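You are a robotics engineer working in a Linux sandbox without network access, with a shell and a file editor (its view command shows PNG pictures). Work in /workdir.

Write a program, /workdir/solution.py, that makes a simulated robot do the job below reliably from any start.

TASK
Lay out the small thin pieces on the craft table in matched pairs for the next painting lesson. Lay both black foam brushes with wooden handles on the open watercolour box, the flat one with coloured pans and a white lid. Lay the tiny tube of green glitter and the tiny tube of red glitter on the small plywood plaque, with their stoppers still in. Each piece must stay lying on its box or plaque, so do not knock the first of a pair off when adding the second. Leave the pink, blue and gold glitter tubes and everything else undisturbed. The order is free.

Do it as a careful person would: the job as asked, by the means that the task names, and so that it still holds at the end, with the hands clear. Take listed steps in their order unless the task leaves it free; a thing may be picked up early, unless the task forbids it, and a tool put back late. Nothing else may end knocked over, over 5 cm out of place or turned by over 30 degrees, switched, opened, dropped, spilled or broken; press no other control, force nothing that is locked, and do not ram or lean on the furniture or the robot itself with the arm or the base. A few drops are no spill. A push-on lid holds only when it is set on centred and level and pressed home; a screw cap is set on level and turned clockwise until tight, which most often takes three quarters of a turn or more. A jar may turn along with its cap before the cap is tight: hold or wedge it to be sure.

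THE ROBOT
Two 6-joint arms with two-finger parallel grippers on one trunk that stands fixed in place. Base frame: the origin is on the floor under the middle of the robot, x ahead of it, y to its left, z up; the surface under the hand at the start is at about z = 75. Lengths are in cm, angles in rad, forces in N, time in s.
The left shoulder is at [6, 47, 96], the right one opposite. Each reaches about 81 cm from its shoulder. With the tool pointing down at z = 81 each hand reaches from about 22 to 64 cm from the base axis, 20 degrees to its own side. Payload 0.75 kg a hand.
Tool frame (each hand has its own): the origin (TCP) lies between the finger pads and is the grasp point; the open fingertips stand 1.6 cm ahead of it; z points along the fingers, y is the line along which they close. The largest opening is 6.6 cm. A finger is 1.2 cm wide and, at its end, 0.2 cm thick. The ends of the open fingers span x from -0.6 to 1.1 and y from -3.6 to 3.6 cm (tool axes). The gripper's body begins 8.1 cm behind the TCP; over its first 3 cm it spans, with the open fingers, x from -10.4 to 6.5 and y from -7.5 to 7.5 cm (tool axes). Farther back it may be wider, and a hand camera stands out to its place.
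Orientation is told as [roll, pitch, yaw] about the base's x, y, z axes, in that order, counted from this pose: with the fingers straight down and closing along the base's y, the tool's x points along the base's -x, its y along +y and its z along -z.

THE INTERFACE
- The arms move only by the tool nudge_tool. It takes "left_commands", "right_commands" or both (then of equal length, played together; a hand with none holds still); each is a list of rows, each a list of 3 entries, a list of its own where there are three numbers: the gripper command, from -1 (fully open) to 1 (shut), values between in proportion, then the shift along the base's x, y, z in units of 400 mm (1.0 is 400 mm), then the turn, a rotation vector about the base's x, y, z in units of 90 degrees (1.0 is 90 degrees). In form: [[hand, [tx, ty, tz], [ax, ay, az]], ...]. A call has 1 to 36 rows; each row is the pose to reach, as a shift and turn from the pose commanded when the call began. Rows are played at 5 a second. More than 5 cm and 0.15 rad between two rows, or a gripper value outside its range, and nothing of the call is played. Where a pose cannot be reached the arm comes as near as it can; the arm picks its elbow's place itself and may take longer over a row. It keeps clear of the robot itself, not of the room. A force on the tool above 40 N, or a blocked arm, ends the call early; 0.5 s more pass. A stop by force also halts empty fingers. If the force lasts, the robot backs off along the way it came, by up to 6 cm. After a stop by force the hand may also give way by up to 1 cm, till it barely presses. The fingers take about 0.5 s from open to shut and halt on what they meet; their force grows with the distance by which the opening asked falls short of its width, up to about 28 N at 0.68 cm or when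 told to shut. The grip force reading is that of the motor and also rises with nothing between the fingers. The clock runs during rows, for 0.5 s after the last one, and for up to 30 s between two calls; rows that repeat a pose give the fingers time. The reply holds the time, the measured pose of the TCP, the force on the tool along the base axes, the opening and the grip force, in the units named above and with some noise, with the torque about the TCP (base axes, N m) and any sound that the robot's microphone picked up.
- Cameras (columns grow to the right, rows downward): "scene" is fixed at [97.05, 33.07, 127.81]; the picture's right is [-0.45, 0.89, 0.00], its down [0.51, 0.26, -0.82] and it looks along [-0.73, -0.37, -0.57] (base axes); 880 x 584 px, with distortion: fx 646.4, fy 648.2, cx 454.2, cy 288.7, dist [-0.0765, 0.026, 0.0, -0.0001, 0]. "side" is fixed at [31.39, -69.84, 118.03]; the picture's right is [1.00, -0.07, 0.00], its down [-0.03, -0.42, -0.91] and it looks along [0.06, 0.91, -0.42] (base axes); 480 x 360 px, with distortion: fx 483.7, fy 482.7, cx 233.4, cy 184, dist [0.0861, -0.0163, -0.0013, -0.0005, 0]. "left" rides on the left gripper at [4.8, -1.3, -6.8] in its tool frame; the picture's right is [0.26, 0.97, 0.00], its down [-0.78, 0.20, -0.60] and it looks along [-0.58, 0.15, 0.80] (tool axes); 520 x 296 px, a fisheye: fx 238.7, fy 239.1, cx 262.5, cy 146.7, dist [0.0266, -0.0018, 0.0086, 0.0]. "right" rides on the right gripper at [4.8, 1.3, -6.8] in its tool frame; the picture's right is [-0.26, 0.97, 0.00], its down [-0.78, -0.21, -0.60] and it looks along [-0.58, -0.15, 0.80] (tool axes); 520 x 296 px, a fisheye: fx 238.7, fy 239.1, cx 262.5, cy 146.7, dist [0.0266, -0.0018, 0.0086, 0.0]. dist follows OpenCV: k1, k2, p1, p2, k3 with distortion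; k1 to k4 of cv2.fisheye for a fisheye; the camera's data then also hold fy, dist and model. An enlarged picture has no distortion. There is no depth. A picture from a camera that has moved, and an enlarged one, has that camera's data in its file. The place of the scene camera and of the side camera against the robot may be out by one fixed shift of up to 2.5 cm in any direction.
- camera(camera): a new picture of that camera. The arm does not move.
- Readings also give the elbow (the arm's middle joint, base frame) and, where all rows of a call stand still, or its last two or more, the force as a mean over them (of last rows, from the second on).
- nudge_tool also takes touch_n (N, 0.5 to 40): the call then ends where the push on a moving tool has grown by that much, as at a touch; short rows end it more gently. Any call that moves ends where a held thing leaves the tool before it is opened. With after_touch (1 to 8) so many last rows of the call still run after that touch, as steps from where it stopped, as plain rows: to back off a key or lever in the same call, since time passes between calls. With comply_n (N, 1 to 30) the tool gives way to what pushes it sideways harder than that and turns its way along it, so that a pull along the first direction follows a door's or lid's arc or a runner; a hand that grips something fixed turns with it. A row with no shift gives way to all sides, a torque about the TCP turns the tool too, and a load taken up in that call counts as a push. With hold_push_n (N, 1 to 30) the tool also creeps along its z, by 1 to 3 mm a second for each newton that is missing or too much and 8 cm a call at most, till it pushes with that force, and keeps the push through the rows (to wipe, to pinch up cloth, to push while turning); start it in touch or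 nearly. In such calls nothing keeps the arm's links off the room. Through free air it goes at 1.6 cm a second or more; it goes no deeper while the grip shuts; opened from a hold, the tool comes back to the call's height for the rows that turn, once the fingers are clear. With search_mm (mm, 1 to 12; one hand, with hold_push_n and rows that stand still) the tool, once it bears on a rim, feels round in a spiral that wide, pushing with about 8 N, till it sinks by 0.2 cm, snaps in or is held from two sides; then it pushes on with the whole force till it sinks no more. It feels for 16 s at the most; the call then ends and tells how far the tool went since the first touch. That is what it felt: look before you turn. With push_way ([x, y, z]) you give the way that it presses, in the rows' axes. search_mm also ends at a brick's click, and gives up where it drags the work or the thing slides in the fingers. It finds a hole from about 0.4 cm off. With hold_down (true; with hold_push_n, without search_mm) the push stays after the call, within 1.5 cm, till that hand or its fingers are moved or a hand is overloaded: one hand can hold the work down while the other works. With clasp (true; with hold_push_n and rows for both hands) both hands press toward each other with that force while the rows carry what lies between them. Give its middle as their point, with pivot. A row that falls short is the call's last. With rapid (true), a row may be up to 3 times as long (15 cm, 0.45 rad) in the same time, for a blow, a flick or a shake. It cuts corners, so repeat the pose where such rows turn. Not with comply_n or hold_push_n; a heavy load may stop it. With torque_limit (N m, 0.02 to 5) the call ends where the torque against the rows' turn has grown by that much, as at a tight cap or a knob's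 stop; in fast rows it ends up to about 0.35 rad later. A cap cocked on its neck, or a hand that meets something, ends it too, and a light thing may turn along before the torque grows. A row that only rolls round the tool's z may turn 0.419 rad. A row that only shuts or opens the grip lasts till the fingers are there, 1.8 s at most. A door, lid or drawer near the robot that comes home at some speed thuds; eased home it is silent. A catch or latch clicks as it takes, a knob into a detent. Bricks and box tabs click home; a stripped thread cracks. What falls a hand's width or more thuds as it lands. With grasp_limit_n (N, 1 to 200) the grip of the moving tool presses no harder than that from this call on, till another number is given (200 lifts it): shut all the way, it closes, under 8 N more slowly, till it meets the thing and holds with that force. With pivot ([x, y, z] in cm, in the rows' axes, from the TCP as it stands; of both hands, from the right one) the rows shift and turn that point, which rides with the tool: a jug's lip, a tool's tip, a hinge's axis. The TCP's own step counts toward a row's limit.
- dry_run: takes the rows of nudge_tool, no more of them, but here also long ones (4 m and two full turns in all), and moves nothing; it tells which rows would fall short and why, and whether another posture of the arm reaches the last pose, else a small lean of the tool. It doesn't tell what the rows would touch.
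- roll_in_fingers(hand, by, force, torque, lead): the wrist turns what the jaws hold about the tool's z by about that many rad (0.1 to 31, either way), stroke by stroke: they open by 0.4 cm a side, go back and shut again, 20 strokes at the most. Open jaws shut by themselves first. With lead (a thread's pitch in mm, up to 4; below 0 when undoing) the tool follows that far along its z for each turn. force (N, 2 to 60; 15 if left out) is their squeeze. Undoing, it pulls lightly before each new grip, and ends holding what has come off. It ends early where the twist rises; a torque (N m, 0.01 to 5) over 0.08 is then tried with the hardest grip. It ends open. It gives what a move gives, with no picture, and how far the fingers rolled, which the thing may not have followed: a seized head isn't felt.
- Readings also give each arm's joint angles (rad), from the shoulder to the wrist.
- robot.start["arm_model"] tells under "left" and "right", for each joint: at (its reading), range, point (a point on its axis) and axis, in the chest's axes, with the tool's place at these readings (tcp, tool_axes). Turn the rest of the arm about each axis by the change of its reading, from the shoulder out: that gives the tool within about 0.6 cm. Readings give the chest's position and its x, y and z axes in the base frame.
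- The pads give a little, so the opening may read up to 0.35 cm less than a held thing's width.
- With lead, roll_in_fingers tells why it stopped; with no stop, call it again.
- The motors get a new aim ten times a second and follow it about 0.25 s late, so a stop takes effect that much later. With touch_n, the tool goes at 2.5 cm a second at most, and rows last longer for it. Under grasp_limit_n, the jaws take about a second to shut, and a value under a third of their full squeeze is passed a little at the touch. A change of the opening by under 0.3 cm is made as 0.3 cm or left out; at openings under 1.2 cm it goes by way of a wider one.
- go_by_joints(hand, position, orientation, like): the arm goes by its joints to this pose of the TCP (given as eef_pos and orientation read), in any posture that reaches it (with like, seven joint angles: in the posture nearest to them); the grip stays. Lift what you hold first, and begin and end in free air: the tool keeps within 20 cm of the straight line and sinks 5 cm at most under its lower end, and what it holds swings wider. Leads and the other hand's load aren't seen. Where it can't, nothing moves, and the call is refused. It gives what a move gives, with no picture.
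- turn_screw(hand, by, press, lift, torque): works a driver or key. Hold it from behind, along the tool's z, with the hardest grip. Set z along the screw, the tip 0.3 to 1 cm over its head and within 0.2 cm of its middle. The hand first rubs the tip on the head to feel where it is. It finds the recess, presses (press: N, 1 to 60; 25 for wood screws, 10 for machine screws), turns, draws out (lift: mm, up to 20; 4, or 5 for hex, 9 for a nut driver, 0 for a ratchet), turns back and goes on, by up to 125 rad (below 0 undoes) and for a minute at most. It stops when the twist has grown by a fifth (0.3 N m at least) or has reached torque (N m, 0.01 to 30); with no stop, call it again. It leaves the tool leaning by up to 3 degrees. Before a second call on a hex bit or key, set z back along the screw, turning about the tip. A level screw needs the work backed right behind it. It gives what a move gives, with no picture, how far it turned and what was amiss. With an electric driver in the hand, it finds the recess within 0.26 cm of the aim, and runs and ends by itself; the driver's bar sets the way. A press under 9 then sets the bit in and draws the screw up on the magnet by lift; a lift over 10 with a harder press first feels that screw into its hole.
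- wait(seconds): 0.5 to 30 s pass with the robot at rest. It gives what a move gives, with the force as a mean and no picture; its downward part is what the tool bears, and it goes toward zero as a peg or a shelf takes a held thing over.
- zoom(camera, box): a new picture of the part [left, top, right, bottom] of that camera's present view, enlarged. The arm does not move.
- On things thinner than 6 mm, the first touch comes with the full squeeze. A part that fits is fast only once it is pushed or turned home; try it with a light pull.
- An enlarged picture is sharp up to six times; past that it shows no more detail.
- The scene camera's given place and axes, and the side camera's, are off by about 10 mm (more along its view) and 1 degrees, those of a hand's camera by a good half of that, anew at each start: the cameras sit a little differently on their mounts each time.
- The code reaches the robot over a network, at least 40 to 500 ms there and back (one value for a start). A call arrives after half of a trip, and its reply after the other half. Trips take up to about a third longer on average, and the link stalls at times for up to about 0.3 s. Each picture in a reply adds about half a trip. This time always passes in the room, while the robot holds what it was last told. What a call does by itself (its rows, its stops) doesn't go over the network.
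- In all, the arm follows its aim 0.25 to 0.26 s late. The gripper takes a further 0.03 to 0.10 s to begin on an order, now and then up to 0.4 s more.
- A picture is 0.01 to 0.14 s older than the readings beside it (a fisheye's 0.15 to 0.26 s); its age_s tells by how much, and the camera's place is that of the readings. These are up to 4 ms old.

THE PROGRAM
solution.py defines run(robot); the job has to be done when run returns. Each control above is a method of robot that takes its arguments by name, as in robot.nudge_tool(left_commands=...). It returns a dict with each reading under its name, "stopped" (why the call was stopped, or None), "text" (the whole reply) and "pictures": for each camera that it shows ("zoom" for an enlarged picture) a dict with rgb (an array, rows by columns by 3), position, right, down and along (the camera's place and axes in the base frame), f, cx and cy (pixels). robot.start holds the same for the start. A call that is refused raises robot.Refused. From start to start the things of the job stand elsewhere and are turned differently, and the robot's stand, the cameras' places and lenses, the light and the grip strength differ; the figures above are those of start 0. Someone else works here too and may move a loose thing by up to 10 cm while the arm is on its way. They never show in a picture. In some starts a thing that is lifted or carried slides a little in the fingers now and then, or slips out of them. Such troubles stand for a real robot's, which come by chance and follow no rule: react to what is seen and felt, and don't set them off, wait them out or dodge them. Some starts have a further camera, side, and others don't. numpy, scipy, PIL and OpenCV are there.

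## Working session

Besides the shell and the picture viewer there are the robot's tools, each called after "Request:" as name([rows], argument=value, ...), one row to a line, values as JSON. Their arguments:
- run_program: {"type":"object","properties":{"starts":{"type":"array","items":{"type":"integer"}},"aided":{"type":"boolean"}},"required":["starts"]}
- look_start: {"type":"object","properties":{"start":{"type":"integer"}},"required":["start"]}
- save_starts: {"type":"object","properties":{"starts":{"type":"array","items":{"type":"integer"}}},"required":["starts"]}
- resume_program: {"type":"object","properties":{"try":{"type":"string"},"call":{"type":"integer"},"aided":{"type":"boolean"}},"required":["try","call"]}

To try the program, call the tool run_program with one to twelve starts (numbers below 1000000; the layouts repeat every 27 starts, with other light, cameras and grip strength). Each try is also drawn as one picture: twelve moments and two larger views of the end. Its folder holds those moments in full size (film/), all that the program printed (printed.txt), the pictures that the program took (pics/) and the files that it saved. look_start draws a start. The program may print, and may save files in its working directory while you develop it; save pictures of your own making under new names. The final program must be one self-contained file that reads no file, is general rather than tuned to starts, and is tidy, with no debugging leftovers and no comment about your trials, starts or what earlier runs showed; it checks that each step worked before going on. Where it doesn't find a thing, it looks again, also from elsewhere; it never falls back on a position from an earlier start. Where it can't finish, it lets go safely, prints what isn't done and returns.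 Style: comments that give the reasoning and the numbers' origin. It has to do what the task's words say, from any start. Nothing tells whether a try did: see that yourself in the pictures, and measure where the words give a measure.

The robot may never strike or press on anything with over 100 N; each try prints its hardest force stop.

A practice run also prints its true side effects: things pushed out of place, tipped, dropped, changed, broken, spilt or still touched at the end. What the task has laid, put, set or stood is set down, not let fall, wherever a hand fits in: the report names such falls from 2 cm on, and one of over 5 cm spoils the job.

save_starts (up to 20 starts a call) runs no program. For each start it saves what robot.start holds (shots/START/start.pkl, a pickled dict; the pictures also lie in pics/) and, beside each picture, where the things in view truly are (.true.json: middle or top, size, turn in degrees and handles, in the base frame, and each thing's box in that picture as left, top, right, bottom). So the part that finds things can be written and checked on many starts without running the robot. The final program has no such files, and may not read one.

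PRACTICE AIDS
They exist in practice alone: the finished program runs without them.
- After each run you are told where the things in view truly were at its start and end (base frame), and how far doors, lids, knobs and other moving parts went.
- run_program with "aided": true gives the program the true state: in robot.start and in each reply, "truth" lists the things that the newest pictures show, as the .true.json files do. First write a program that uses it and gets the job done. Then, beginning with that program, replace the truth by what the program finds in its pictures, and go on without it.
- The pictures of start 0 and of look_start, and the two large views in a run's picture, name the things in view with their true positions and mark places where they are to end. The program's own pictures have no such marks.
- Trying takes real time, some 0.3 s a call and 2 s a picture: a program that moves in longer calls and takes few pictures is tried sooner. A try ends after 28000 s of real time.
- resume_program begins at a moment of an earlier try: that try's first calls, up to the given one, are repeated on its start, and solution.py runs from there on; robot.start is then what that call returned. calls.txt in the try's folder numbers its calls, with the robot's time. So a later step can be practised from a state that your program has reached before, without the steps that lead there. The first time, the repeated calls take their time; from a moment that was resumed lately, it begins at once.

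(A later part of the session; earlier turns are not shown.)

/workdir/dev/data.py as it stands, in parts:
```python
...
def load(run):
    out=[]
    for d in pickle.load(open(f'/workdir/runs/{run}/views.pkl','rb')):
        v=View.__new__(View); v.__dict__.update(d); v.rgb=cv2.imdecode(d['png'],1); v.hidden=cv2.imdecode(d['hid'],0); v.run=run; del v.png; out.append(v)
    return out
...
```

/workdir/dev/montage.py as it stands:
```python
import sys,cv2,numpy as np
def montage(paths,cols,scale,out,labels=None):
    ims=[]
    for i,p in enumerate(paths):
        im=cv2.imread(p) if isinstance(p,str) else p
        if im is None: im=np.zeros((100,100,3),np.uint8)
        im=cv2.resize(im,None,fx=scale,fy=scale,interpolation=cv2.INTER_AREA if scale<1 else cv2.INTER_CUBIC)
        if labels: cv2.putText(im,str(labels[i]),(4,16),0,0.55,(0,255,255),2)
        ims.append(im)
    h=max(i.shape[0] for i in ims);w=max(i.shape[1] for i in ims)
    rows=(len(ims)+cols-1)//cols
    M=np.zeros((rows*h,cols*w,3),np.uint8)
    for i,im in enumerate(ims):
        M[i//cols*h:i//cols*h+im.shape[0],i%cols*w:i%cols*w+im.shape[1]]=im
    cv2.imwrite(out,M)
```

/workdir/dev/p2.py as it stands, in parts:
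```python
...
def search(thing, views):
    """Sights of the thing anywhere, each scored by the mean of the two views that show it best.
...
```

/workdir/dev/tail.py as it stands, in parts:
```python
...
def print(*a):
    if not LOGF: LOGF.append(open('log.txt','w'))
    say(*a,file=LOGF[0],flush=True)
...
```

Request:
run_program(starts=[2,17,54,109,115,130], aided=true)

```text
start 2: the program ran to its end; ended at 283 s after 173 calls; force stops 0; side effects: none; picture: runs/010_start2/film.png
truly, at the start (base frame, cm): foam brush middle [26.1, 1.3, 75.6], turned -59.0 degrees; paint box middle [45.2, 5.6, 75.8], turned 87.0 degrees; foam brush middle [34.2, 25.2, 75.6], turned 85.0 degrees; glitter tube middle [30.6, -10.1, 75.6], turned -170.0 degrees; plywood plaque middle [48.6, -22.7, 75.3], turned 16.0 degrees; glitter tube middle [29.7, -20.1, 75.6], turned 165.0 degrees; lemon yellow marker cap middle [58.0, -25.7, 83.8], turned -175.0 degrees; grey marker cap middle [59.3, -28.6, 84.5], turned -116.0 degrees; white marker cap middle [58.7, -23.1, 83.9], turned 165.0 degrees; royal blue marker cap middle [61.5, -26.4, 85.8], turned 3.0 degrees; bunny tail middle [55.4, -32.7, 79.9], turned -180.0 degrees; cotton boll middle [54.8, -31.2, 79.1], turned -180.0 degrees; mint marker cap middle [60.6, -30.2, 84.2], turned -126.0 degrees; lilac marker cap middle [61.9, -27.6, 85.8], turned 160.0 degrees; statice sprig middle [54.1, -35.1, 79.3], turned 180.0 degrees; small cotton boll middle [53.7, -34.1, 78.8], turned 180.0 degrees
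truly, at the end (base frame, cm): foam brush middle [49.8, 6.9, 77.4], turned -88.0 degrees; paint box middle [44.9, 5.8, 75.8], turned 87.0 degrees; foam brush middle [47.8, 7.1, 77.0], turned 75.0 degrees; glitter tube middle [47.9, -24.4, 76.2], turned -123.0 degrees; plywood plaque middle [48.6, -22.7, 75.3], turned 16.0 degrees; glitter tube middle [49.2, -21.5, 76.2], turned -120.0 degrees; white paint jar lid middle [48.0, 37.0, 79.7], turned -90.0 degrees; white paint jar middle [48.0, 37.0, 77.5], turned -90.0 degrees; sponge middle [47.5, 24.0, 76.6]; pink paint jar lid middle [48.0, 45.0, 79.7], turned -90.0 degrees; small cotton boll middle [53.7, -34.1, 78.8], turned 180.0 degrees; statice sprig middle [54.1, -35.1, 79.3], turned 180.0 degrees; stopper middle [50.0, -25.4, 76.3], turned -123.0 degrees; bunny tail middle [55.4, -32.7, 79.9], turned -180.0 degrees; cotton boll middle [54.8, -31.2, 79.1], turned -180.0 degrees; seed head middle [55.6, -35.4, 79.4], turned 180.0 degrees

start 17: the program ran to its end; ended at 290 s after 158 calls; force stops 0; side effects: none; picture: runs/010_start17/film.png
truly, at the start (base frame, cm): foam brush middle [36.4, -1.4, 75.6], turned 138.0 degrees; paint box middle [54.2, -4.5, 75.8], turned -8.0 degrees; foam brush middle [40.1, 16.0, 75.6], turned 10.0 degrees; glitter tube middle [40.6, -15.1, 75.6], turned -170.0 degrees; plywood plaque middle [55.7, -23.4, 75.3], turned -55.0 degrees; glitter tube middle [39.7, -25.2, 75.6], turned 165.0 degrees; stopper middle [39.3, -27.4, 75.7], turned 165.0 degrees; stopper middle [41.2, -17.3, 75.7], turned -170.0 degrees; sponge middle [57.5, 19.0, 76.6]; lemon yellow marker cap middle [68.0, -30.7, 83.8], turned -175.0 degrees; small cotton boll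 middle [63.7, -39.1, 78.8], turned 180.0 degrees; cotton boll middle [64.8, -36.3, 79.1], turned 180.0 degrees; statice sprig middle [64.1, -40.1, 79.3], turned 180.0 degrees; white marker cap middle [68.7, -28.1, 83.9], turned 165.0 degrees; bunny tail middle [65.4, -37.7, 79.9], turned 180.0 degrees; grey marker cap middle [69.3, -33.6, 84.5], turned -116.0 degrees
truly, at the end (base frame, cm): foam brush middle [53.4, -9.4, 77.0], turned -7.0 degrees; paint box middle [54.2, -4.5, 75.8], turned -8.0 degrees; foam brush middle [53.5, -6.1, 77.0], turned -6.0 degrees; glitter tube middle [56.4, -22.0, 76.2], turned -118.0 degrees; plywood plaque middle [55.7, -23.4, 75.3], turned -55.0 degrees; glitter tube middle [55.2, -24.5, 76.2], turned -118.0 degrees; white paint jar lid middle [58.0, 32.0, 79.7], turned -90.0 degrees; pink paint jar lid middle [58.0, 40.0, 79.7], turned -90.0 degrees; white paint jar middle [58.0, 32.0, 77.5], turned -90.0 degrees; stopper middle [57.3, -25.4, 76.3], turned -118.0 degrees; pink paint jar middle [58.0, 40.0, 77.5], turned -90.0 degrees; sponge middle [57.5, 19.0, 76.6]; stopper middle [58.5, -22.9, 76.3], turned -118.0 degrees; small cotton boll middle [63.7, -39.1, 78.8], turned 180.0 degrees; statice sprig middle [64.1, -40.1, 79.3], turned 180.0 degrees; cotton boll middle [64.8, -36.3, 79.1], turned 180.0 degrees

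start 54: the program ran to its end; ended at 202 s after 119 calls; force stops 0; side effects: none; picture: runs/010_start54/film.png
truly, at the start (base frame, cm): foam brush middle [40.5, 1.9, 75.6], turned -65.0 degrees; paint box middle [56.0, 8.5, 75.8], turned 176.0 degrees; foam brush middle [38.0, 18.9, 75.6], turned -72.0 degrees; glitter tube middle [40.6, -10.1, 75.6], turned -170.0 degrees; plywood plaque middle [56.4, -17.7, 75.3], turned -161.0 degrees; glitter tube middle [39.7, -20.1, 75.6], turned 165.0 degrees; stopper middle [39.3, -22.4, 75.7], turned 165.0 degrees; sponge middle [57.5, 24.0, 76.6]; stopper middle [41.3, -12.3, 75.7], turned -170.0 degrees; white paint jar lid middle [58.0, 37.0, 79.7], turned -90.0 degrees; white paint jar middle [58.0, 37.0, 77.5], turned -90.0 degrees; lemon yellow marker cap middle [68.0, -25.7, 83.8], turned -175.0 degrees; white marker cap middle [68.7, -23.1, 83.9], turned 165.0 degrees; pink paint jar lid middle [58.0, 45.0, 79.7], turned -90.0 degrees; grey marker cap middle [69.3, -28.6, 84.5], turned -116.0 degrees; cotton boll middle [64.8, -31.2, 79.1], turned -180.0 degrees
truly, at the end (base frame, cm): foam brush middle [55.4, 10.2, 77.1], turned -4.0 degrees; paint box middle [56.0, 8.5, 75.8], turned 176.0 degrees; foam brush middle [56.2, 13.5, 77.0], turned 176.0 degrees; glitter tube middle [56.9, -16.1, 76.2], turned 68.0 degrees; plywood plaque middle [56.4, -17.7, 75.3], turned -161.0 degrees; glitter tube middle [57.0, -19.3, 76.2], turned 84.0 degrees; white paint jar lid middle [58.0, 37.0, 79.7], turned -90.0 degrees; white paint jar middle [58.0, 37.0, 77.5], turned -90.0 degrees; sponge middle [57.5, 24.0, 76.6]; pink paint jar lid middle [58.0, 45.0, 79.7], turned -90.0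 degrees; pink paint jar middle [58.0, 45.0, 77.5], turned -90.0 degrees; stopper middle [54.7, -15.5, 76.3], turned 68.0 degrees; small cotton boll middle [63.7, -34.1, 78.8], turned 180.0 degrees; statice sprig middle [64.1, -35.1, 79.3], turned 180.0 degrees; stopper middle [59.2, -19.8, 76.3], turned 84.0 degrees; cotton boll middle [64.8, -31.2, 79.1], turned -180.0 degrees

start 109: the program ran to its end; ended at 349 s after 178 calls; force stops 0; side effects: none; picture: runs/010_start109/film.png
truly, at the start (base frame, cm): foam brush middle [31.0, 7.7, 75.6], turned -99.0 degrees; paint box middle [48.5, 12.3, 75.8], turned -104.0 degrees; foam brush middle [28.1, 22.2, 75.6], turned 136.0 degrees; glitter tube middle [35.6, -5.1, 75.6], turned -170.0 degrees; plywood plaque middle [52.5, -6.3, 75.3], turned -44.0 degrees; glitter tube middle [34.7, -15.2, 75.6], turned 165.0 degrees; stopper middle [34.3, -17.4, 75.7], turned 165.0 degrees; stopper middle [36.3, -7.3, 75.7], turned -170.0 degrees; lemon yellow marker cap middle [63.0, -20.7, 83.8], turned -175.0 degrees; white marker cap middle [63.7, -18.1, 83.9], turned 165.0 degrees; grey marker cap middle [64.3, -23.6, 84.5], turned -116.0 degrees; pale pink marker cap middle [66.1, -16.4, 84.0], turned 7.0 degrees; cotton boll middle [59.8, -26.3, 79.1], turned 180.0 degrees; royal blue marker cap middle [66.5, -21.4, 85.8], turned 3.0 degrees; bunny tail middle [60.4, -27.7, 79.9], turned 180.0 degrees; small cotton boll middle [58.7, -29.1, 78.8], turned 180.0 degrees
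truly, at the end (base frame, cm): foam brush middle [43.8, 13.4, 77.0], turned -102.0 degrees; paint box middle [48.5, 12.3, 75.8], turned -104.0 degrees; foam brush middle [47.2, 13.2, 77.1], turned 77.0 degrees; glitter tube middle [52.5, -7.4, 76.2], turned 105.0 degrees; plywood plaque middle [52.5, -6.3, 75.3], turned -44.0 degrees; glitter tube middle [52.5, -4.2, 76.2], turned -68.0 degrees; white paint jar lid middle [53.0, 42.0, 79.7], turned -90.0 degrees; sponge middle [52.5, 29.0, 76.6]; white paint jar middle [53.0, 42.0, 77.5], turned -90.0 degrees; statice sprig middle [59.1, -30.1, 79.3], turned 180.0 degrees; small cotton boll middle [58.7, -29.1, 78.8], turned 180.0 degrees; pink paint jar lid middle [53.0, 50.0, 79.7], turned -90.0 degrees; bunny tail middle [60.4, -27.7, 79.9], turned 180.0 degrees; seed head middle [60.6, -30.4, 79.4], turned 180.0 degrees; cotton boll middle [59.8, -26.3, 79.1], turned 180.0 degrees; straw flower middle [62.0, -29.6, 79.9], turned 180.0 degrees

start 115: the program ran to its end; ended at 255 s after 139 calls; force stops 0; side effects: none; picture: runs/010_start115/film.png
truly, at the start (base frame, cm): foam brush middle [27.1, 5.2, 75.6], turned 45.0 degrees; paint box middle [47.9, 0.8, 75.8], turned 5.0 degrees; foam brush middle [37.2, 19.1, 75.6], turned -110.0 degrees; glitter tube middle [35.6, -10.1, 75.6], turned -170.0 degrees; plywood plaque middle [48.5, -18.2, 75.3], turned 124.0 degrees; glitter tube middle [34.7, -20.2, 75.6], turned 165.0 degrees; sponge middle [52.5, 24.0, 76.6]; stopper middle [36.3, -12.3, 75.7], turned -170.0 degrees; stopper middle [34.3, -22.4, 75.7], turned 165.0 degrees; white paint jar lid middle [53.0, 37.0, 79.7], turned -90.0 degrees; white paint jar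 middle [53.0, 37.0, 77.5], turned -90.0 degrees; clay-filled pot middle [65.0, -0.8, 77.0], turned 180.0 degrees; pink paint jar lid middle [53.0, 45.0, 79.7], turned -90.0 degrees; sequin sachet middle [67.8, 18.7, 76.0], turned 177.0 degrees; glue jar lid middle [61.5, 39.0, 79.7], turned -90.0 degrees; glitter tube middle [69.4, 16.3, 75.8], turned -57.0 degrees
truly, at the end (base frame, cm): foam brush middle [47.3, -4.7, 77.1], turned 7.0 degrees; paint box middle [47.9, 0.8, 75.8], turned 5.0 degrees; foam brush middle [48.0, -0.9, 77.0], turned -174.0 degrees; glitter tube middle [47.8, -16.3, 76.2], turned 70.0 degrees; plywood plaque middle [48.5, -18.3, 75.3], turned 124.0 degrees; glitter tube middle [49.0, -20.0, 76.2], turned 77.0 degrees; white paint jar lid middle [53.0, 37.0, 79.7], turned -90.0 degrees; stopper middle [45.6, -15.8, 76.3], turned 70.0 degrees; white paint jar middle [53.0, 37.0, 77.5], turned -90.0 degrees; stopper middle [51.2, -20.5, 76.3], turned 77.0 degrees; sponge middle [52.5, 24.0, 76.6]; pink paint jar lid middle [53.0, 45.0, 79.7], turned -90.0 degrees; small cotton boll middle [58.7, -34.1, 78.8], turned 180.0 degrees; statice sprig middle [59.1, -35.1, 79.3], turned 180.0 degrees; pink paint jar middle [53.0, 45.0, 77.5], turned -90.0 degrees; cotton boll middle [59.8, -31.3, 79.1], turned 180.0 degrees

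start 130: the program ran to its end; ended at 350 s after 164 calls; force stops 0; side effects: none; picture: runs/010_start130/film.png
truly, at the start (base frame, cm): foam brush middle [24.1, -7.3, 75.6], turned -97.0 degrees; paint box middle [50.9, 6.5, 75.8], turned -103.0 degrees; foam brush middle [38.0, 20.2, 75.6], turned 90.0 degrees; glitter tube middle [35.6, -10.1, 75.6], turned -170.0 degrees; plywood plaque middle [48.0, -22.5, 75.3], turned 68.0 degrees; glitter tube middle [34.7, -20.2, 75.6], turned 165.0 degrees; stopper middle [34.3, -22.4, 75.7], turned 165.0 degrees; stopper middle [36.3, -12.3, 75.7], turned -170.0 degrees; sponge middle [52.5, 24.0, 76.6]; lemon yellow marker cap middle [63.0, -25.7, 83.8], turned -175.0 degrees; white marker cap middle [63.7, -23.1, 83.9], turned 165.0 degrees; cotton boll middle [59.8, -31.3, 79.1], turned 180.0 degrees; clay-filled pot middle [65.0, -0.8, 77.0], turned 180.0 degrees; grey marker cap middle [64.3, -28.6, 84.5], turned -116.0 degrees; small cotton boll middle [58.7, -34.1, 78.8], turned 180.0 degrees; bunny tail middle [60.4, -32.7, 79.9], turned 180.0 degrees
truly, at the end (base frame, cm): foam brush middle [49.0, 7.0, 77.0], turned -103.0 degrees; paint box middle [50.9, 6.5, 75.8], turned -103.0 degrees; foam brush middle [45.9, 7.7, 77.0], turned 78.0 degrees; glitter tube middle [48.2, -21.5, 76.2], turned 64.0 degrees; plywood plaque middle [48.0, -22.5, 75.3], turned 68.0 degrees; glitter tube middle [47.5, -24.6, 76.2], turned -117.0 degrees; white paint jar lid middle [53.0, 37.0, 79.7], turned -90.0 degrees; stopper middle [46.1, -20.7, 76.3], turned 64.0 degrees; stopper middle [49.6, -25.6, 76.3], turned -117.0 degrees; white paint jar middle [53.0, 37.0, 77.5], turned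 -90.0 degrees; sponge middle [52.5, 24.0, 76.6]; pink paint jar lid middle [53.0, 45.0, 79.7], turned -90.0 degrees; small cotton boll middle [58.7, -34.1, 78.8], turned 180.0 degrees; statice sprig middle [59.1, -35.1, 79.3], turned 180.0 degrees; pink paint jar middle [53.0, 45.0, 77.5], turned -90.0 degrees; bunny tail middle [60.4, -32.7, 79.9], turned 180.0 degrees
```

```bash
cd /workdir/runs; grep -h MEM 010*/log.txt | tr '\n' ' '; ls 010_start2 010_start2/film; awk '/PLAN.*brush/{p=1} p' 010_start2/log.txt | grep -v "^     see.* OK" | cut -c1-230
```

```text
MEM 384 MEM 319 MEM 378 MEM 370 MEM 370 MEM 306 010_start2:
calls.txt
film
film.png
log.txt
pics
printed.txt
solution.py
views.pkl

010_start2/film:
00_0s.png
01_19s.png
02_43s.png
03_63s.png
04_83s.png
05_103s.png
06_124s.png
07_147s.png
08_176s.png
09_210s.png
10_248s.png
11_283s.png
PLAN first foam brush left 3.6 [0.   0.   0.14 0.3  0.41] [46.8   5.94  1.53 76.45  2.37]
   go l True [34.21 26.81 83.19] err [-0.14  0.11 -0.31] [-0.34  0.42 -0.35] F 7 w 2.8
   look 68 [343, 331] 0.02 [-0.07  0.18  0.27] [-2.64  0.12  4.13] piece in hand [ 1.04 -0.12  7.42] z 75.6 dyaw -0 tilt 1
   go l True [34.2  26.13 78.69] err [-0.07  0.04 -0.14] [ 0.08  0.26 -0.16] F 6 w 2.8
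   look 70 [383, 367] 0.01 [0.05 0.25 0.24] [-2.33  0.05  4.42] piece in hand [ 0.64 -0.07  3.03] z 75.6 dyaw 1 tilt 1
   go l True [34.3  25.85 76.69] err [ 0.01 -0.09 -0.2 ] [-0.06  0.04  0.04] F 11 w 2.8
   look 72 [396, 381] 0.01 [0.11 0.27 0.26] [-2.19 -0.03  4.52] piece in hand [0.47 0.09 0.97] z 75.6 dyaw 3 tilt 1
   go l True [34.09 25.69 75.19] err [-0.1   0.09 -0.03] [ 0.18 -0.02  0.07] F 12 w 2.8
   look 74 [320, 309] 0.01 [0.1  0.32 0.25] [-2.06 -0.07  4.57] piece in hand [ 0.66 -0.27 -0.35] z 75.6 dyaw -0 tilt 1
grasp [0.   0.   0.14 0.43 0.44] 0.78
   aim [46.8   5.94  1.53 76.45  2.3 ] [46.87  6.3  76.86  1.53 -0.11  0.14]
   go l True [46.87  6.3  79.3 ] err [0.08 0.06 0.34] [-0.04 -0.28  0.24] F 23 w 0.83
   look 77 [238, 220] 0.03 [-0.06  0.22  0.45] [-3.21  1.3   3.21] piece in hand [ 0.62  0.02 -0.27] z 80.2 dyaw 0 tilt 6
   aim [46.62  5.8   1.53 76.45  2.26] [46.68  6.16 76.86  1.53 -0.11  0.14]
   go l True [46.68  6.16 79.3 ] err [ 0.24 -0.14  0.5 ] [ 0.16 -0.48  0.41] F 6 w 0.83
   go l True [46.68  6.16 77.86] err [-0.02  0.13 -0.07] [ 0.1   0.08 -0.29] F 5 w 0.83
   look 81 [147, 133] 0.03 [-0.12  0.24  0.41] [-3.23  1.25  3.26] piece in hand [ 0.66  0.04 -0.27] z 78.1 dyaw 0 tilt 7
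   go l True [46.68  6.16 76.86] err [ 0.02 -0.15  0.23] [-0.16 -0.21  0.14] F 19 w 0.83
   look 83 [136, 125] 0.03 [-0.11  0.22  0.43] [-3.24  1.21  3.31] piece in hand [ 0.64 -0.06 -0.3 ] z 77.5 dyaw 0 tilt 5
   go l True [46.68  6.16 76.86] err [-0.02 -0.12  0.02] [-0.06 -0.19  0.14] F 6 w 0.83
   look 85 [110, 100] 0.04 [-0.11  0.21  0.42] [-3.15  1.19  3.31] piece in hand [ 0.69 -0.02 -0.34] z 77.3 dyaw 0 tilt 5
laid 85
   go l True [46.36  6.39 78.15] err [-0.16  0.05 -0.27] [-0.09  0.39 -0.29] F 15 w 1.72
   go l True [45.73  7.23 84.  ] err [-0.04  0.02 -0.19] [-0.17  0.22 -0.17] F 17 w 1.72
   look 89 [633, 574] 0.01 [-0.16  0.24  0.44] [-3.26  1.3   3.07] piece in hand [ 0.68 -0.19  7.05] z 77.0 dyaw 2 tilt 1
   go l True [34. 32. 92.] err [-0.01 -0.03  0.42] [ 0.17 -0.2  -0.67] F 15 w 1.72
survey 91 157.7 [('waterc', array([44.95,  6.14,  1.54])), ('plaque', array([ 48.55, -22.22,   0.27])), ('red gl', array([ 48.74, -21.23,   2.67])), ('green ', array([ 47.43, -24.47,   5.79])), ('first ', array([46.32,  5.62,  1.5
PLAN green glitter tube right 2.1 [3.14 0.   0.42 0.   0.3 ] [ 46.18 -23.4    5.81  75.6    0.62]
   go r True [ 44.41 -22.83  83.92] err [-0.06  0.04 -0.31] [ 0.18  0.23 -0.01] F 7 w 2.79
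   look 94 [786, 688] 0.01 [-0.12  0.14 -0.  ] [-2.35  0.93  3.44] piece in hand [ 0.69 -0.06  8.42] z 76.2 dyaw -1 tilt 90
   go r True [ 46.26 -23.63  79.42] err [-0.05 -0.1   0.01] [-0.02  0.14 -0.  ] F 13 w 2.79
   look 96 [513, 433] 0.02 [-0.14  0.17  0.02] [-2.31  1.05  3.52] piece in hand [0.49 0.06 3.77] z 76.2 dyaw -1 tilt 90
   go r True [ 47.02 -24.01  77.42] err [ 0.03 -0.06  0.01] [ 0.16 -0.04  0.2 ] F 14 w 2.79
   look 98 [571, 504] 0.01 [-0.13  0.15  0.02] [-2.34  1.    3.55] piece in hand [0.43 0.13 1.55] z 76.2 dyaw 0 tilt 90
   go r True [ 47.59 -24.34  75.92] err [ 0.02  0.05 -0.01] [-0.05 -0.21 -0.05] F 14 w 2.79
   look 100 [450, 395] 0.02 [-0.11  0.16  0.  ] [-2.38  0.91  3.5 ] piece in hand [ 0.52  0.24 -0.1 ] z 76.2 dyaw -0 tilt 90
grasp [ 3.14 -0.    0.42  0.1   0.39] 1.09
   aim [ 46.18 -23.4    5.81  75.6    0.62] [ 46.4  -23.51  75.95   2.67   0.     0.42]
   go r True [ 46.4  -23.51  79.3 ] err [-0.   -0.07  0.08] [-0.21 -0.15  0.18] F 20 w 1.09
   look 103 [517, 456] 0.02 [-0.13  0.16 -0.  ] [-2.37  0.9   3.54] piece in hand [ 0.52  0.14 -0.11] z 79.7 dyaw -2 tilt 90
     see red gl NO [0.17] [ 48.74 -21.23   2.67] 
   aim [ 47.39 -23.99   5.82  75.6    0.06] [ 47.62 -24.1   75.95   2.68   0.     0.42]
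   go r True [ 47.62 -24.1   79.3 ] err [-0.08 -0.01 -0.2 ] [-0.23 -0.17 -0.48] F 17 w 1.09
   go r True [ 47.62 -24.1   76.95] err [0.17 0.16 0.11] [-0.07 -0.32  0.15] F 9 w 1.09
   look 107 [533, 452] 0.02 [-0.14  0.2  -0.  ] [-2.39  0.88  3.52] piece in hand [ 0.57  0.21 -0.12] z 77.4 dyaw 1 tilt 90
   go r True [ 47.62 -24.1   75.95] err [-0.03  0.13  0.04] [ 0.29 -0.04 -0.07] F 6 w 1.09
   look 109 [498, 444] 0.01 [-0.13  0.17  0.01] [-2.42  0.95  3.5 ] piece in hand [ 0.6   0.19 -0.06] z 76.3 dyaw -0 tilt 90
laid 109
   go r True [ 46.93 -23.73  77.41] err [0.07 0.07 0.1 ] [-0.2   0.21  0.23] F 18 w 1.99
   go r True [ 44.32 -22.41  84.  ] err [0.   0.01 0.06] [0.2  0.21 0.1 ] F 18 w 1.99
   look 113 [740, 648] 0.01 [-0.09  0.16 -0.02] [-2.4   0.88  3.44] piece in hand [0.5  0.16 8.8 ] z 76.2 dyaw 1 tilt 89
   go r True [ 34. -32.  92.] err [ 0.1  -0.11  0.21] [ 0.5   0.39 -0.26] F 16 w 1.99
survey 115 197.9 [('waterc', array([44.95,  6.15,  1.54])), ('plaque', array([ 48.43, -22.33,   0.32])), ('red gl', array([ 48.84, -21.09,   2.65])), ('green ', array([ 47.51, -23.94,   5.82])), ('first ', array([46.35,  5.83,  1.
PLAN second foam brush left 5.5 [0.   0.   0.   0.3  0.48] [49.68  7.05  4.69 76.45  0.53]
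   go l True [26.03  1.43 83.12] err [ 0.01 -0.04 -0.07] [ 0.23 -0.13 -0.05] F 21 w 2.81
   look 118 [644, 583] 0.02 [-0.57 -0.18  0.42] [-3.03  1.99  3.25] piece in hand [-0.01  0.65  7.42] z 75.6 dyaw 1 tilt 0
   go l True [26.19  1.49 78.62] err [ 0.06  0.04 -0.03] [ 0.04 -0.14  0.01] F 8 w 2.81
   look 120 [615, 565] 0.01 [-0.54 -0.21  0.37] [-2.96  1.79  3.51] piece in hand [-0.08 -0.26  2.95] z 75.6 dyaw -0 tilt 0
   go l True [26.2   1.48 76.62] err [ 0.1   0.06 -0.11] [ 0.04  0.08 -0.1 ] F 7 w 2.81
   look 122 [423, 396] 0.01 [-0.55 -0.24  0.4 ] [-2.96  1.72  3.6 ] piece in hand [-0.07 -0.27  0.94] z 75.6 dyaw -0 tilt 0
   go l True [26.2   1.36 75.12] err [ 0.24 -0.12  0.12] [ 0.16  0.24 -0.45] F 12 w 2.81
   look 124 [279, 257] 0.02 [-0.53 -0.2   0.38] [-2.93  1.65  3.64] piece in hand [ 0.2  -0.29 -0.38] z 75.6 dyaw -1 tilt 0
grasp [ 0.    0.   -0.01  0.5   0.42] 0.78
   aim [49.68  7.05  4.69 76.45  0.53] [49.81  6.55 77.19 -1.59  0.34 -0.01]
   go l True [49.81  6.55 79.3 ] err [ 0.09 -0.14  0.19] [-0.    0.22 -0.01] F 10 w 0.81
   look 127 [159, 136] 0.07 [-0.48  0.14  0.13] [-3.95  1.29  2.66] piece in hand [ 0.16  0.19 -0.1 ] z 79.4 dyaw -5 tilt 25
     see waterc NO [0.17] [44.95  6.15  1.54] 
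     see first  NO [-0.02] [46.35  5.83  1.55] 
     see first  NO [-0.] [46.35  5.83  1.55] 
   aim [49.68  7.05  4.69 76.45  0.53] [49.81  6.55 77.19 -1.59  0.34 -0.01]
   go l True [49.81  6.55 79.3 ] err [-0.02  0.13 -0.13] [-0.04  0.2  -0.08] F 17 w 0.81
   go l True [49.81  6.55 78.19] err [-0.02 -0.02  0.2 ] [-0.24  0.21  0.16] F 21 w 0.81
   look 131 [205, 181] 0.05 [-0.47  0.16  0.13] [-4.02  1.32  2.56] piece in hand [ 0.14  0.16 -0.17] z 78.6 dyaw -3 tilt 18
   go l True [49.81  6.55 77.19] err [ 0.11 -0.09  0.21] [-0.32  0.3   0.07] F 14 w 0.81
   look 133 [191, 174] 0.05 [-0.47  0.14  0.15] [-3.98  1.33  2.6 ] piece in hand [ 0.16  0.08 -0.27] z 77.7 dyaw 2 tilt 6
   go l True [49.81  6.55 77.19] err [ 0.01 -0.05  0.04] [-0.18  0.05  0.12] F 11 w 0.81
   look 135 [179, 164] 0.05 [-0.5   0.12  0.11] [-4.    1.28  2.59] piece in hand [ 0.22  0.13 -0.39] z 77.6 dyaw 2 tilt 10
laid 135
   go l True [49.22  6.58 78.51] err [-0.29  0.28 -0.6 ] [ 0.27 -0.71  0.19] F 25 w 1.71
   go l True [47.26  6.66 84.  ] err [-0.12  0.13 -0.31] [ 0.05 -0.52  0.19] F 24 w 1.71
   look 139 [317, 263] 0.02 [-0.46  0.13  0.1 ] [-3.98  1.37  2.48] piece in hand [ 0.35 -1.6   6.51] z 77.0 dyaw -14 tilt 1
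   go l True [34. 32. 92.] err [ 0.08 -0.07  0.16] [ 0.02 -0.23 -0.21] F 14 w 1.71
     see first  NO [0.18 0.15] [46.35  5.83  1.55] 
   look 143 [567, 531] 0.02 [-0.26 -0.08  0.1 ] [-3.33 -0.    3.23] 
   go l True [31.  8. 92.] err [ 0.04 -0.05 -0.1 ] [ 0.21  0.05 -0.2 ] F 19 w 6.59
   look 145 [814, 772] 0.01 [-0.41 -0.07  0.36] [-3.09  1.53  2.79] 
   go l True [47. 12. 92.] err [-0.03  0.06  0.05] [ 0.03  0.2  -0.04] F 28 w 6.59
   look 147 [810, 711] 0.01 [-0.18  0.05  0.23] [-3.44  0.72  2.21] 
   go l True [34. 32. 92.] err [-0.03  0.07  0.27] [-0.35  0.04 -0.05] F 15 w 6.59
   look 150 [817, 724] 0.02 [ 0.05  0.07 -0.02] [-0.73 -0.2   3.9 ] 
   go r True [31. -8. 92.] err [-0.12  0.09 -0.04] [ 0.4  -0.04  0.18] F 21 w 6.59
   look 152 [996, 865] 0.01 [ 0.2   0.01 -0.08] [-0.74 -0.57  3.82] 
   go r True [ 47. -12.  92.] err [-0.1  -0.01  0.05] [ 0.2  -0.15  0.32] F 30 w 6.59
   look 154 [841, 739] 0.02 [ 0.15  0.06 -0.02] [-0.69 -0.34  3.66] 
   go r True [ 34. -32.  92.] err [-0.02  0.05  0.1 ] [-0.13  0.12 -0.07] F 17 w 6.59
     see first  NO [0.71 0.41 0.27 0.18] [46.35  5.83  1.55] 
     see first  NO [0.76 0.76 0.76 0.76] None 
   look 157 [584, 552] 0.02 [-0.22 -0.09  0.12] [-3.3  -0.04  3.27] 
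   go l True [46. 24. 92.] err [ 0.03 -0.04 -0.16] [0.05 0.08 0.04] F 19 w 6.59
   look 159 [528, 488] 0.02 [-0.17  0.01  0.2 ] [-3.44  0.02  2.79] 
   go l True [41.  2. 92.] err [-0.11  0.01  0.43] [ 0.18 -1.03 -0.74] F 3 w 6.59
   look 161 [953, 884] 0.01 [-0.04 -0.23  0.96] [-4.09  0.71  1.61] 
   go l True [32. 18. 92.] err [-0.01  0.03 -0.01] [-0.15  0.02  0.01] F 18 w 6.59
   look 163 [691, 652] 0.01 [-0.42 -0.06  0.24] [-3.18  0.98  3.16] 
   go l True [34. 32. 92.] err [0.13 0.04 0.05] [0.32 0.18 0.11] F 13 w 6.59
   look 166 [812, 711] 0.02 [ 0.03  0.07 -0.04] [-0.61 -0.15  3.9 ] 
   go r True [ 46. -24.  92.] err [-0.07  0.05 -0.11] [0.11 0.08 0.34] F 21 w 6.59
   look 168 [802, 702] 0.02 [0.03 0.07 0.  ] [-0.64 -0.2   3.79] 
   go r True [41. -2. 92.] err [-0.03 -0.08  0.08] [-0.22  0.34 -0.11] F 33 w 6.59
   look 170 [954, 845] 0.01 [ 0.25  0.08 -0.07] [-0.79 -0.53  3.55] 
   go r True [ 32. -18.  92.] err [0.1  0.12 0.06] [ 0.06  0.2  -0.27] F 19 w 6.59
   look 172 [902, 794] 0.01 [ 0.15  0.   -0.06] [-0.73 -0.44  3.9 ] 
   go r True [ 34. -32.  92.] err [0.03 0.03 0.02] [0.28 0.2  0.17] F 17 w 6.59
     see first  NO [0.71 0.59 0.41 0.37] [46.35  5.83  1.55] 
     see first  NO [0.76 0.76 0.76 0.76] None 
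survey 173 283.3 [('waterc', array([44.89,  6.15,  1.54])), ('plaque', array([ 48.56, -22.13,   0.28])), ('red gl', array([ 48.77, -21.19,   2.66])), ('green ', array([ 47.36, -24.14,   5.79])), ('first ', None), ('second', array(
END [('red glitter tube', True), ('green glitter tube', True), ('first foam brush', False), ('second foam brush', True)]
MEM 370
```

View /workdir/runs/010_start2/film.png

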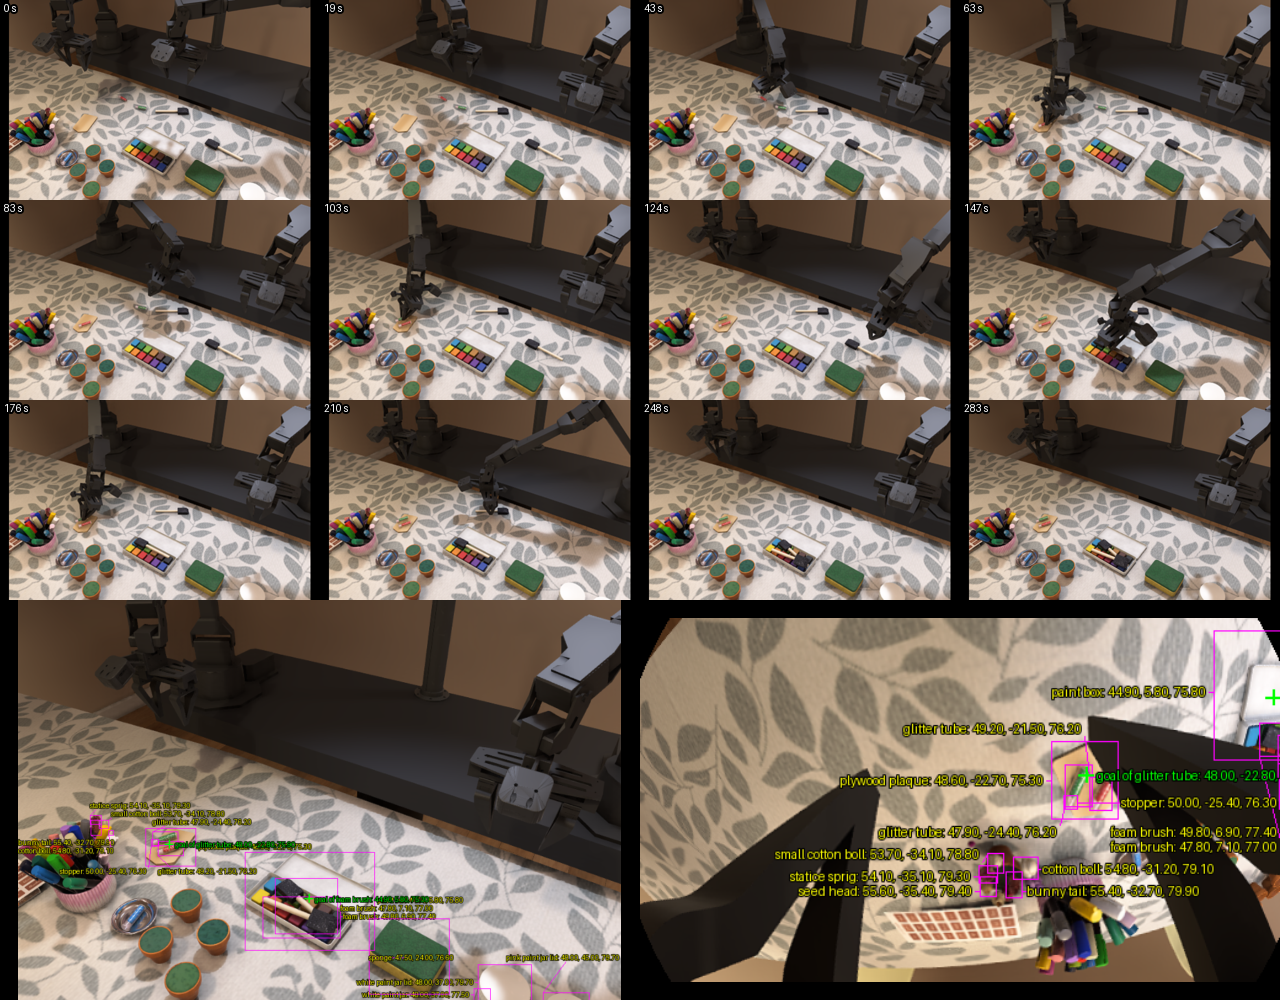

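```bash
cd /workdir/runs; python - <<'E'
import glob,re
for f in sorted(glob.glob('009*/log.txt')+glob.glob('010*/log.txt')):
    on=False; out=[]
    for l in open(f):
        if l.startswith('PLAN'): name=l.split()[1][0]
        if l.startswith('grasp') and 'None' not in l: on=True; cur=[]
        if l.startswith('lay') or l.startswith('laid'):
            on=False; out.append(name+':'+' '.join(cur))
        m=re.search(r'in hand \[(.*?)\].*dyaw (\S+) tilt (\S+)',l)
        if m and not on: pre=[float(x) for x in m[1].split()]
        if on and m:
            p=[float(x) for x in m[1].split()]; t=float(m[3]); t=90-t if name in 'rg' else t
            cur.append(f'{t:.0f}'+(f'({p[0]-pre[0]:.1f},{p[2]-pre[2]:.1f})' if not cur else ''))
    print(f[:12],' | '.join(out))
E
cd ../dev; python - <<'E'
from data import *
V=load('010_start2')
ix=[i for i,v in enumerate(V) if v.n in (74,77,81,85,124,127,128,131,133,135,139,140)]
montage([cv2.resize(V[i].rgb[...,::-1],(520,520)) if V[i].side!='scene' else cv2.resize(V[i].rgb[200:520,300:620,::-1],(520,520)) for i in ix],4,0.8,'/workdir/view/m.png',[f'{V[i].n} {V[i].tag}' for i in ix])
E
```

```text
009_start109 r:-2(0.0,0.1) -1 -1 | g:0(-0.1,-0.0) 1 1 | f:1(0.0,-0.1) 0 0
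009_start111 r:1(0.9,0.2) 1 2 | g:2(0.6,0.0) 1 1 | f:14(0.7,-0.0) 13 13 | s:21(-0.9,-0.1) 20 20
009_start112 g:0(0.0,-0.0) 1 1 | r:1(0.0,-0.1) 1 1 | s:19(-0.1,0.4) 10 1 | f:16(0.1,-0.0) 13 13
009_start113 r:3(0.7,0.2) 3 3 | g:2(-0.2,0.1) 2 1 | s:20(0.5,0.1) 20 19 | f:20(0.1,0.0) 20 20
009_start115 
009_start117 g:1(0.1,-0.1) 1 2 | r:2(0.3,-0.0) 2 1 | s:6(-0.0,-0.1) 6 6 | f:15(-0.2,0.1) 14 11
009_start119 r:2(0.2,-0.0) 1 1 | g:2(0.1,-0.0) 1 1 | f:7(0.1,0.0) 7 7 | s:6(0.1,-0.1) 6 6
009_start120 g:-1(0.1,-0.0) 1 1 | r:-1(0.3,0.2) 1 1 | f:8(-0.4,0.2) 6 6 | s:26(-0.1,0.0) 26 26
009_start127 g:1(-0.1,-0.1) 2 2 | r:1(-0.3,-0.2) 1 1 | f:15(-0.1,-0.0) 13 14 | s:20(0.1,0.1) 21 21
009_start129 r:0(0.4,0.2) 0 0 | g:0(0.4,0.1) 1 1 | s:13(0.1,-0.2) 13 13 | f:6(0.0,0.0) 5 5
009_start130 r:1(0.2,0.0) 1 1
009_start133 r:2(0.7,0.1) 1 1 | g:1(0.1,-0.2) 1 1 | s:27(1.0,-0.8) 27 27 | f:27(0.9,-0.2) 26 27
010_start109 r:1(0.0,-0.1) 2 2 | g:0(-0.2,0.1) 1 1 1 | f:1(0.0,-0.1) 0 0 2 0 | s:13(0.1,0.0) 13 13 13
010_start115 r:-7(0.1,0.4) -9 1 1 1 | g:-1(-0.8,-0.1) -2 -2 -2 -2 | f:20(-0.4,-0.4) 20 20 20 | s:6(0.5,-0.1) 6 6
010_start130 r:1(0.1,0.0) 1 1 1 | g:-2(0.0,0.1) -1 -1 | s:6(-0.2,-0.1) 6 6 | f:0(-0.1,-0.0) 1 1 | f:14(0.2,0.0) 13 13
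010_start17/ g:0(-0.3,-0.2) 0 0 | r:1(-0.2,-0.1) 1 1 1 | s:6(-0.5,0.0) 6 4 4 | f:3(-0.6,0.1) 1 | f:14(-0.4,0.1) 14 11
010_start2/l r:1(-0.1,0.0) 0 0 | g:2(-0.0,-0.2) 1 1 | f:6(-0.0,0.1) 7 5 5 | g:0(0.0,-0.0) 0 0 | s:25(-0.0,0.3) 18 6 10
010_start54/ r:1(0.2,0.1) 1 1 | g:1(-0.6,0.3) 1 1 | s:2(0.7,0.2) 1 1 | f:6(-0.0,-0.0) 7 7 6 6
```

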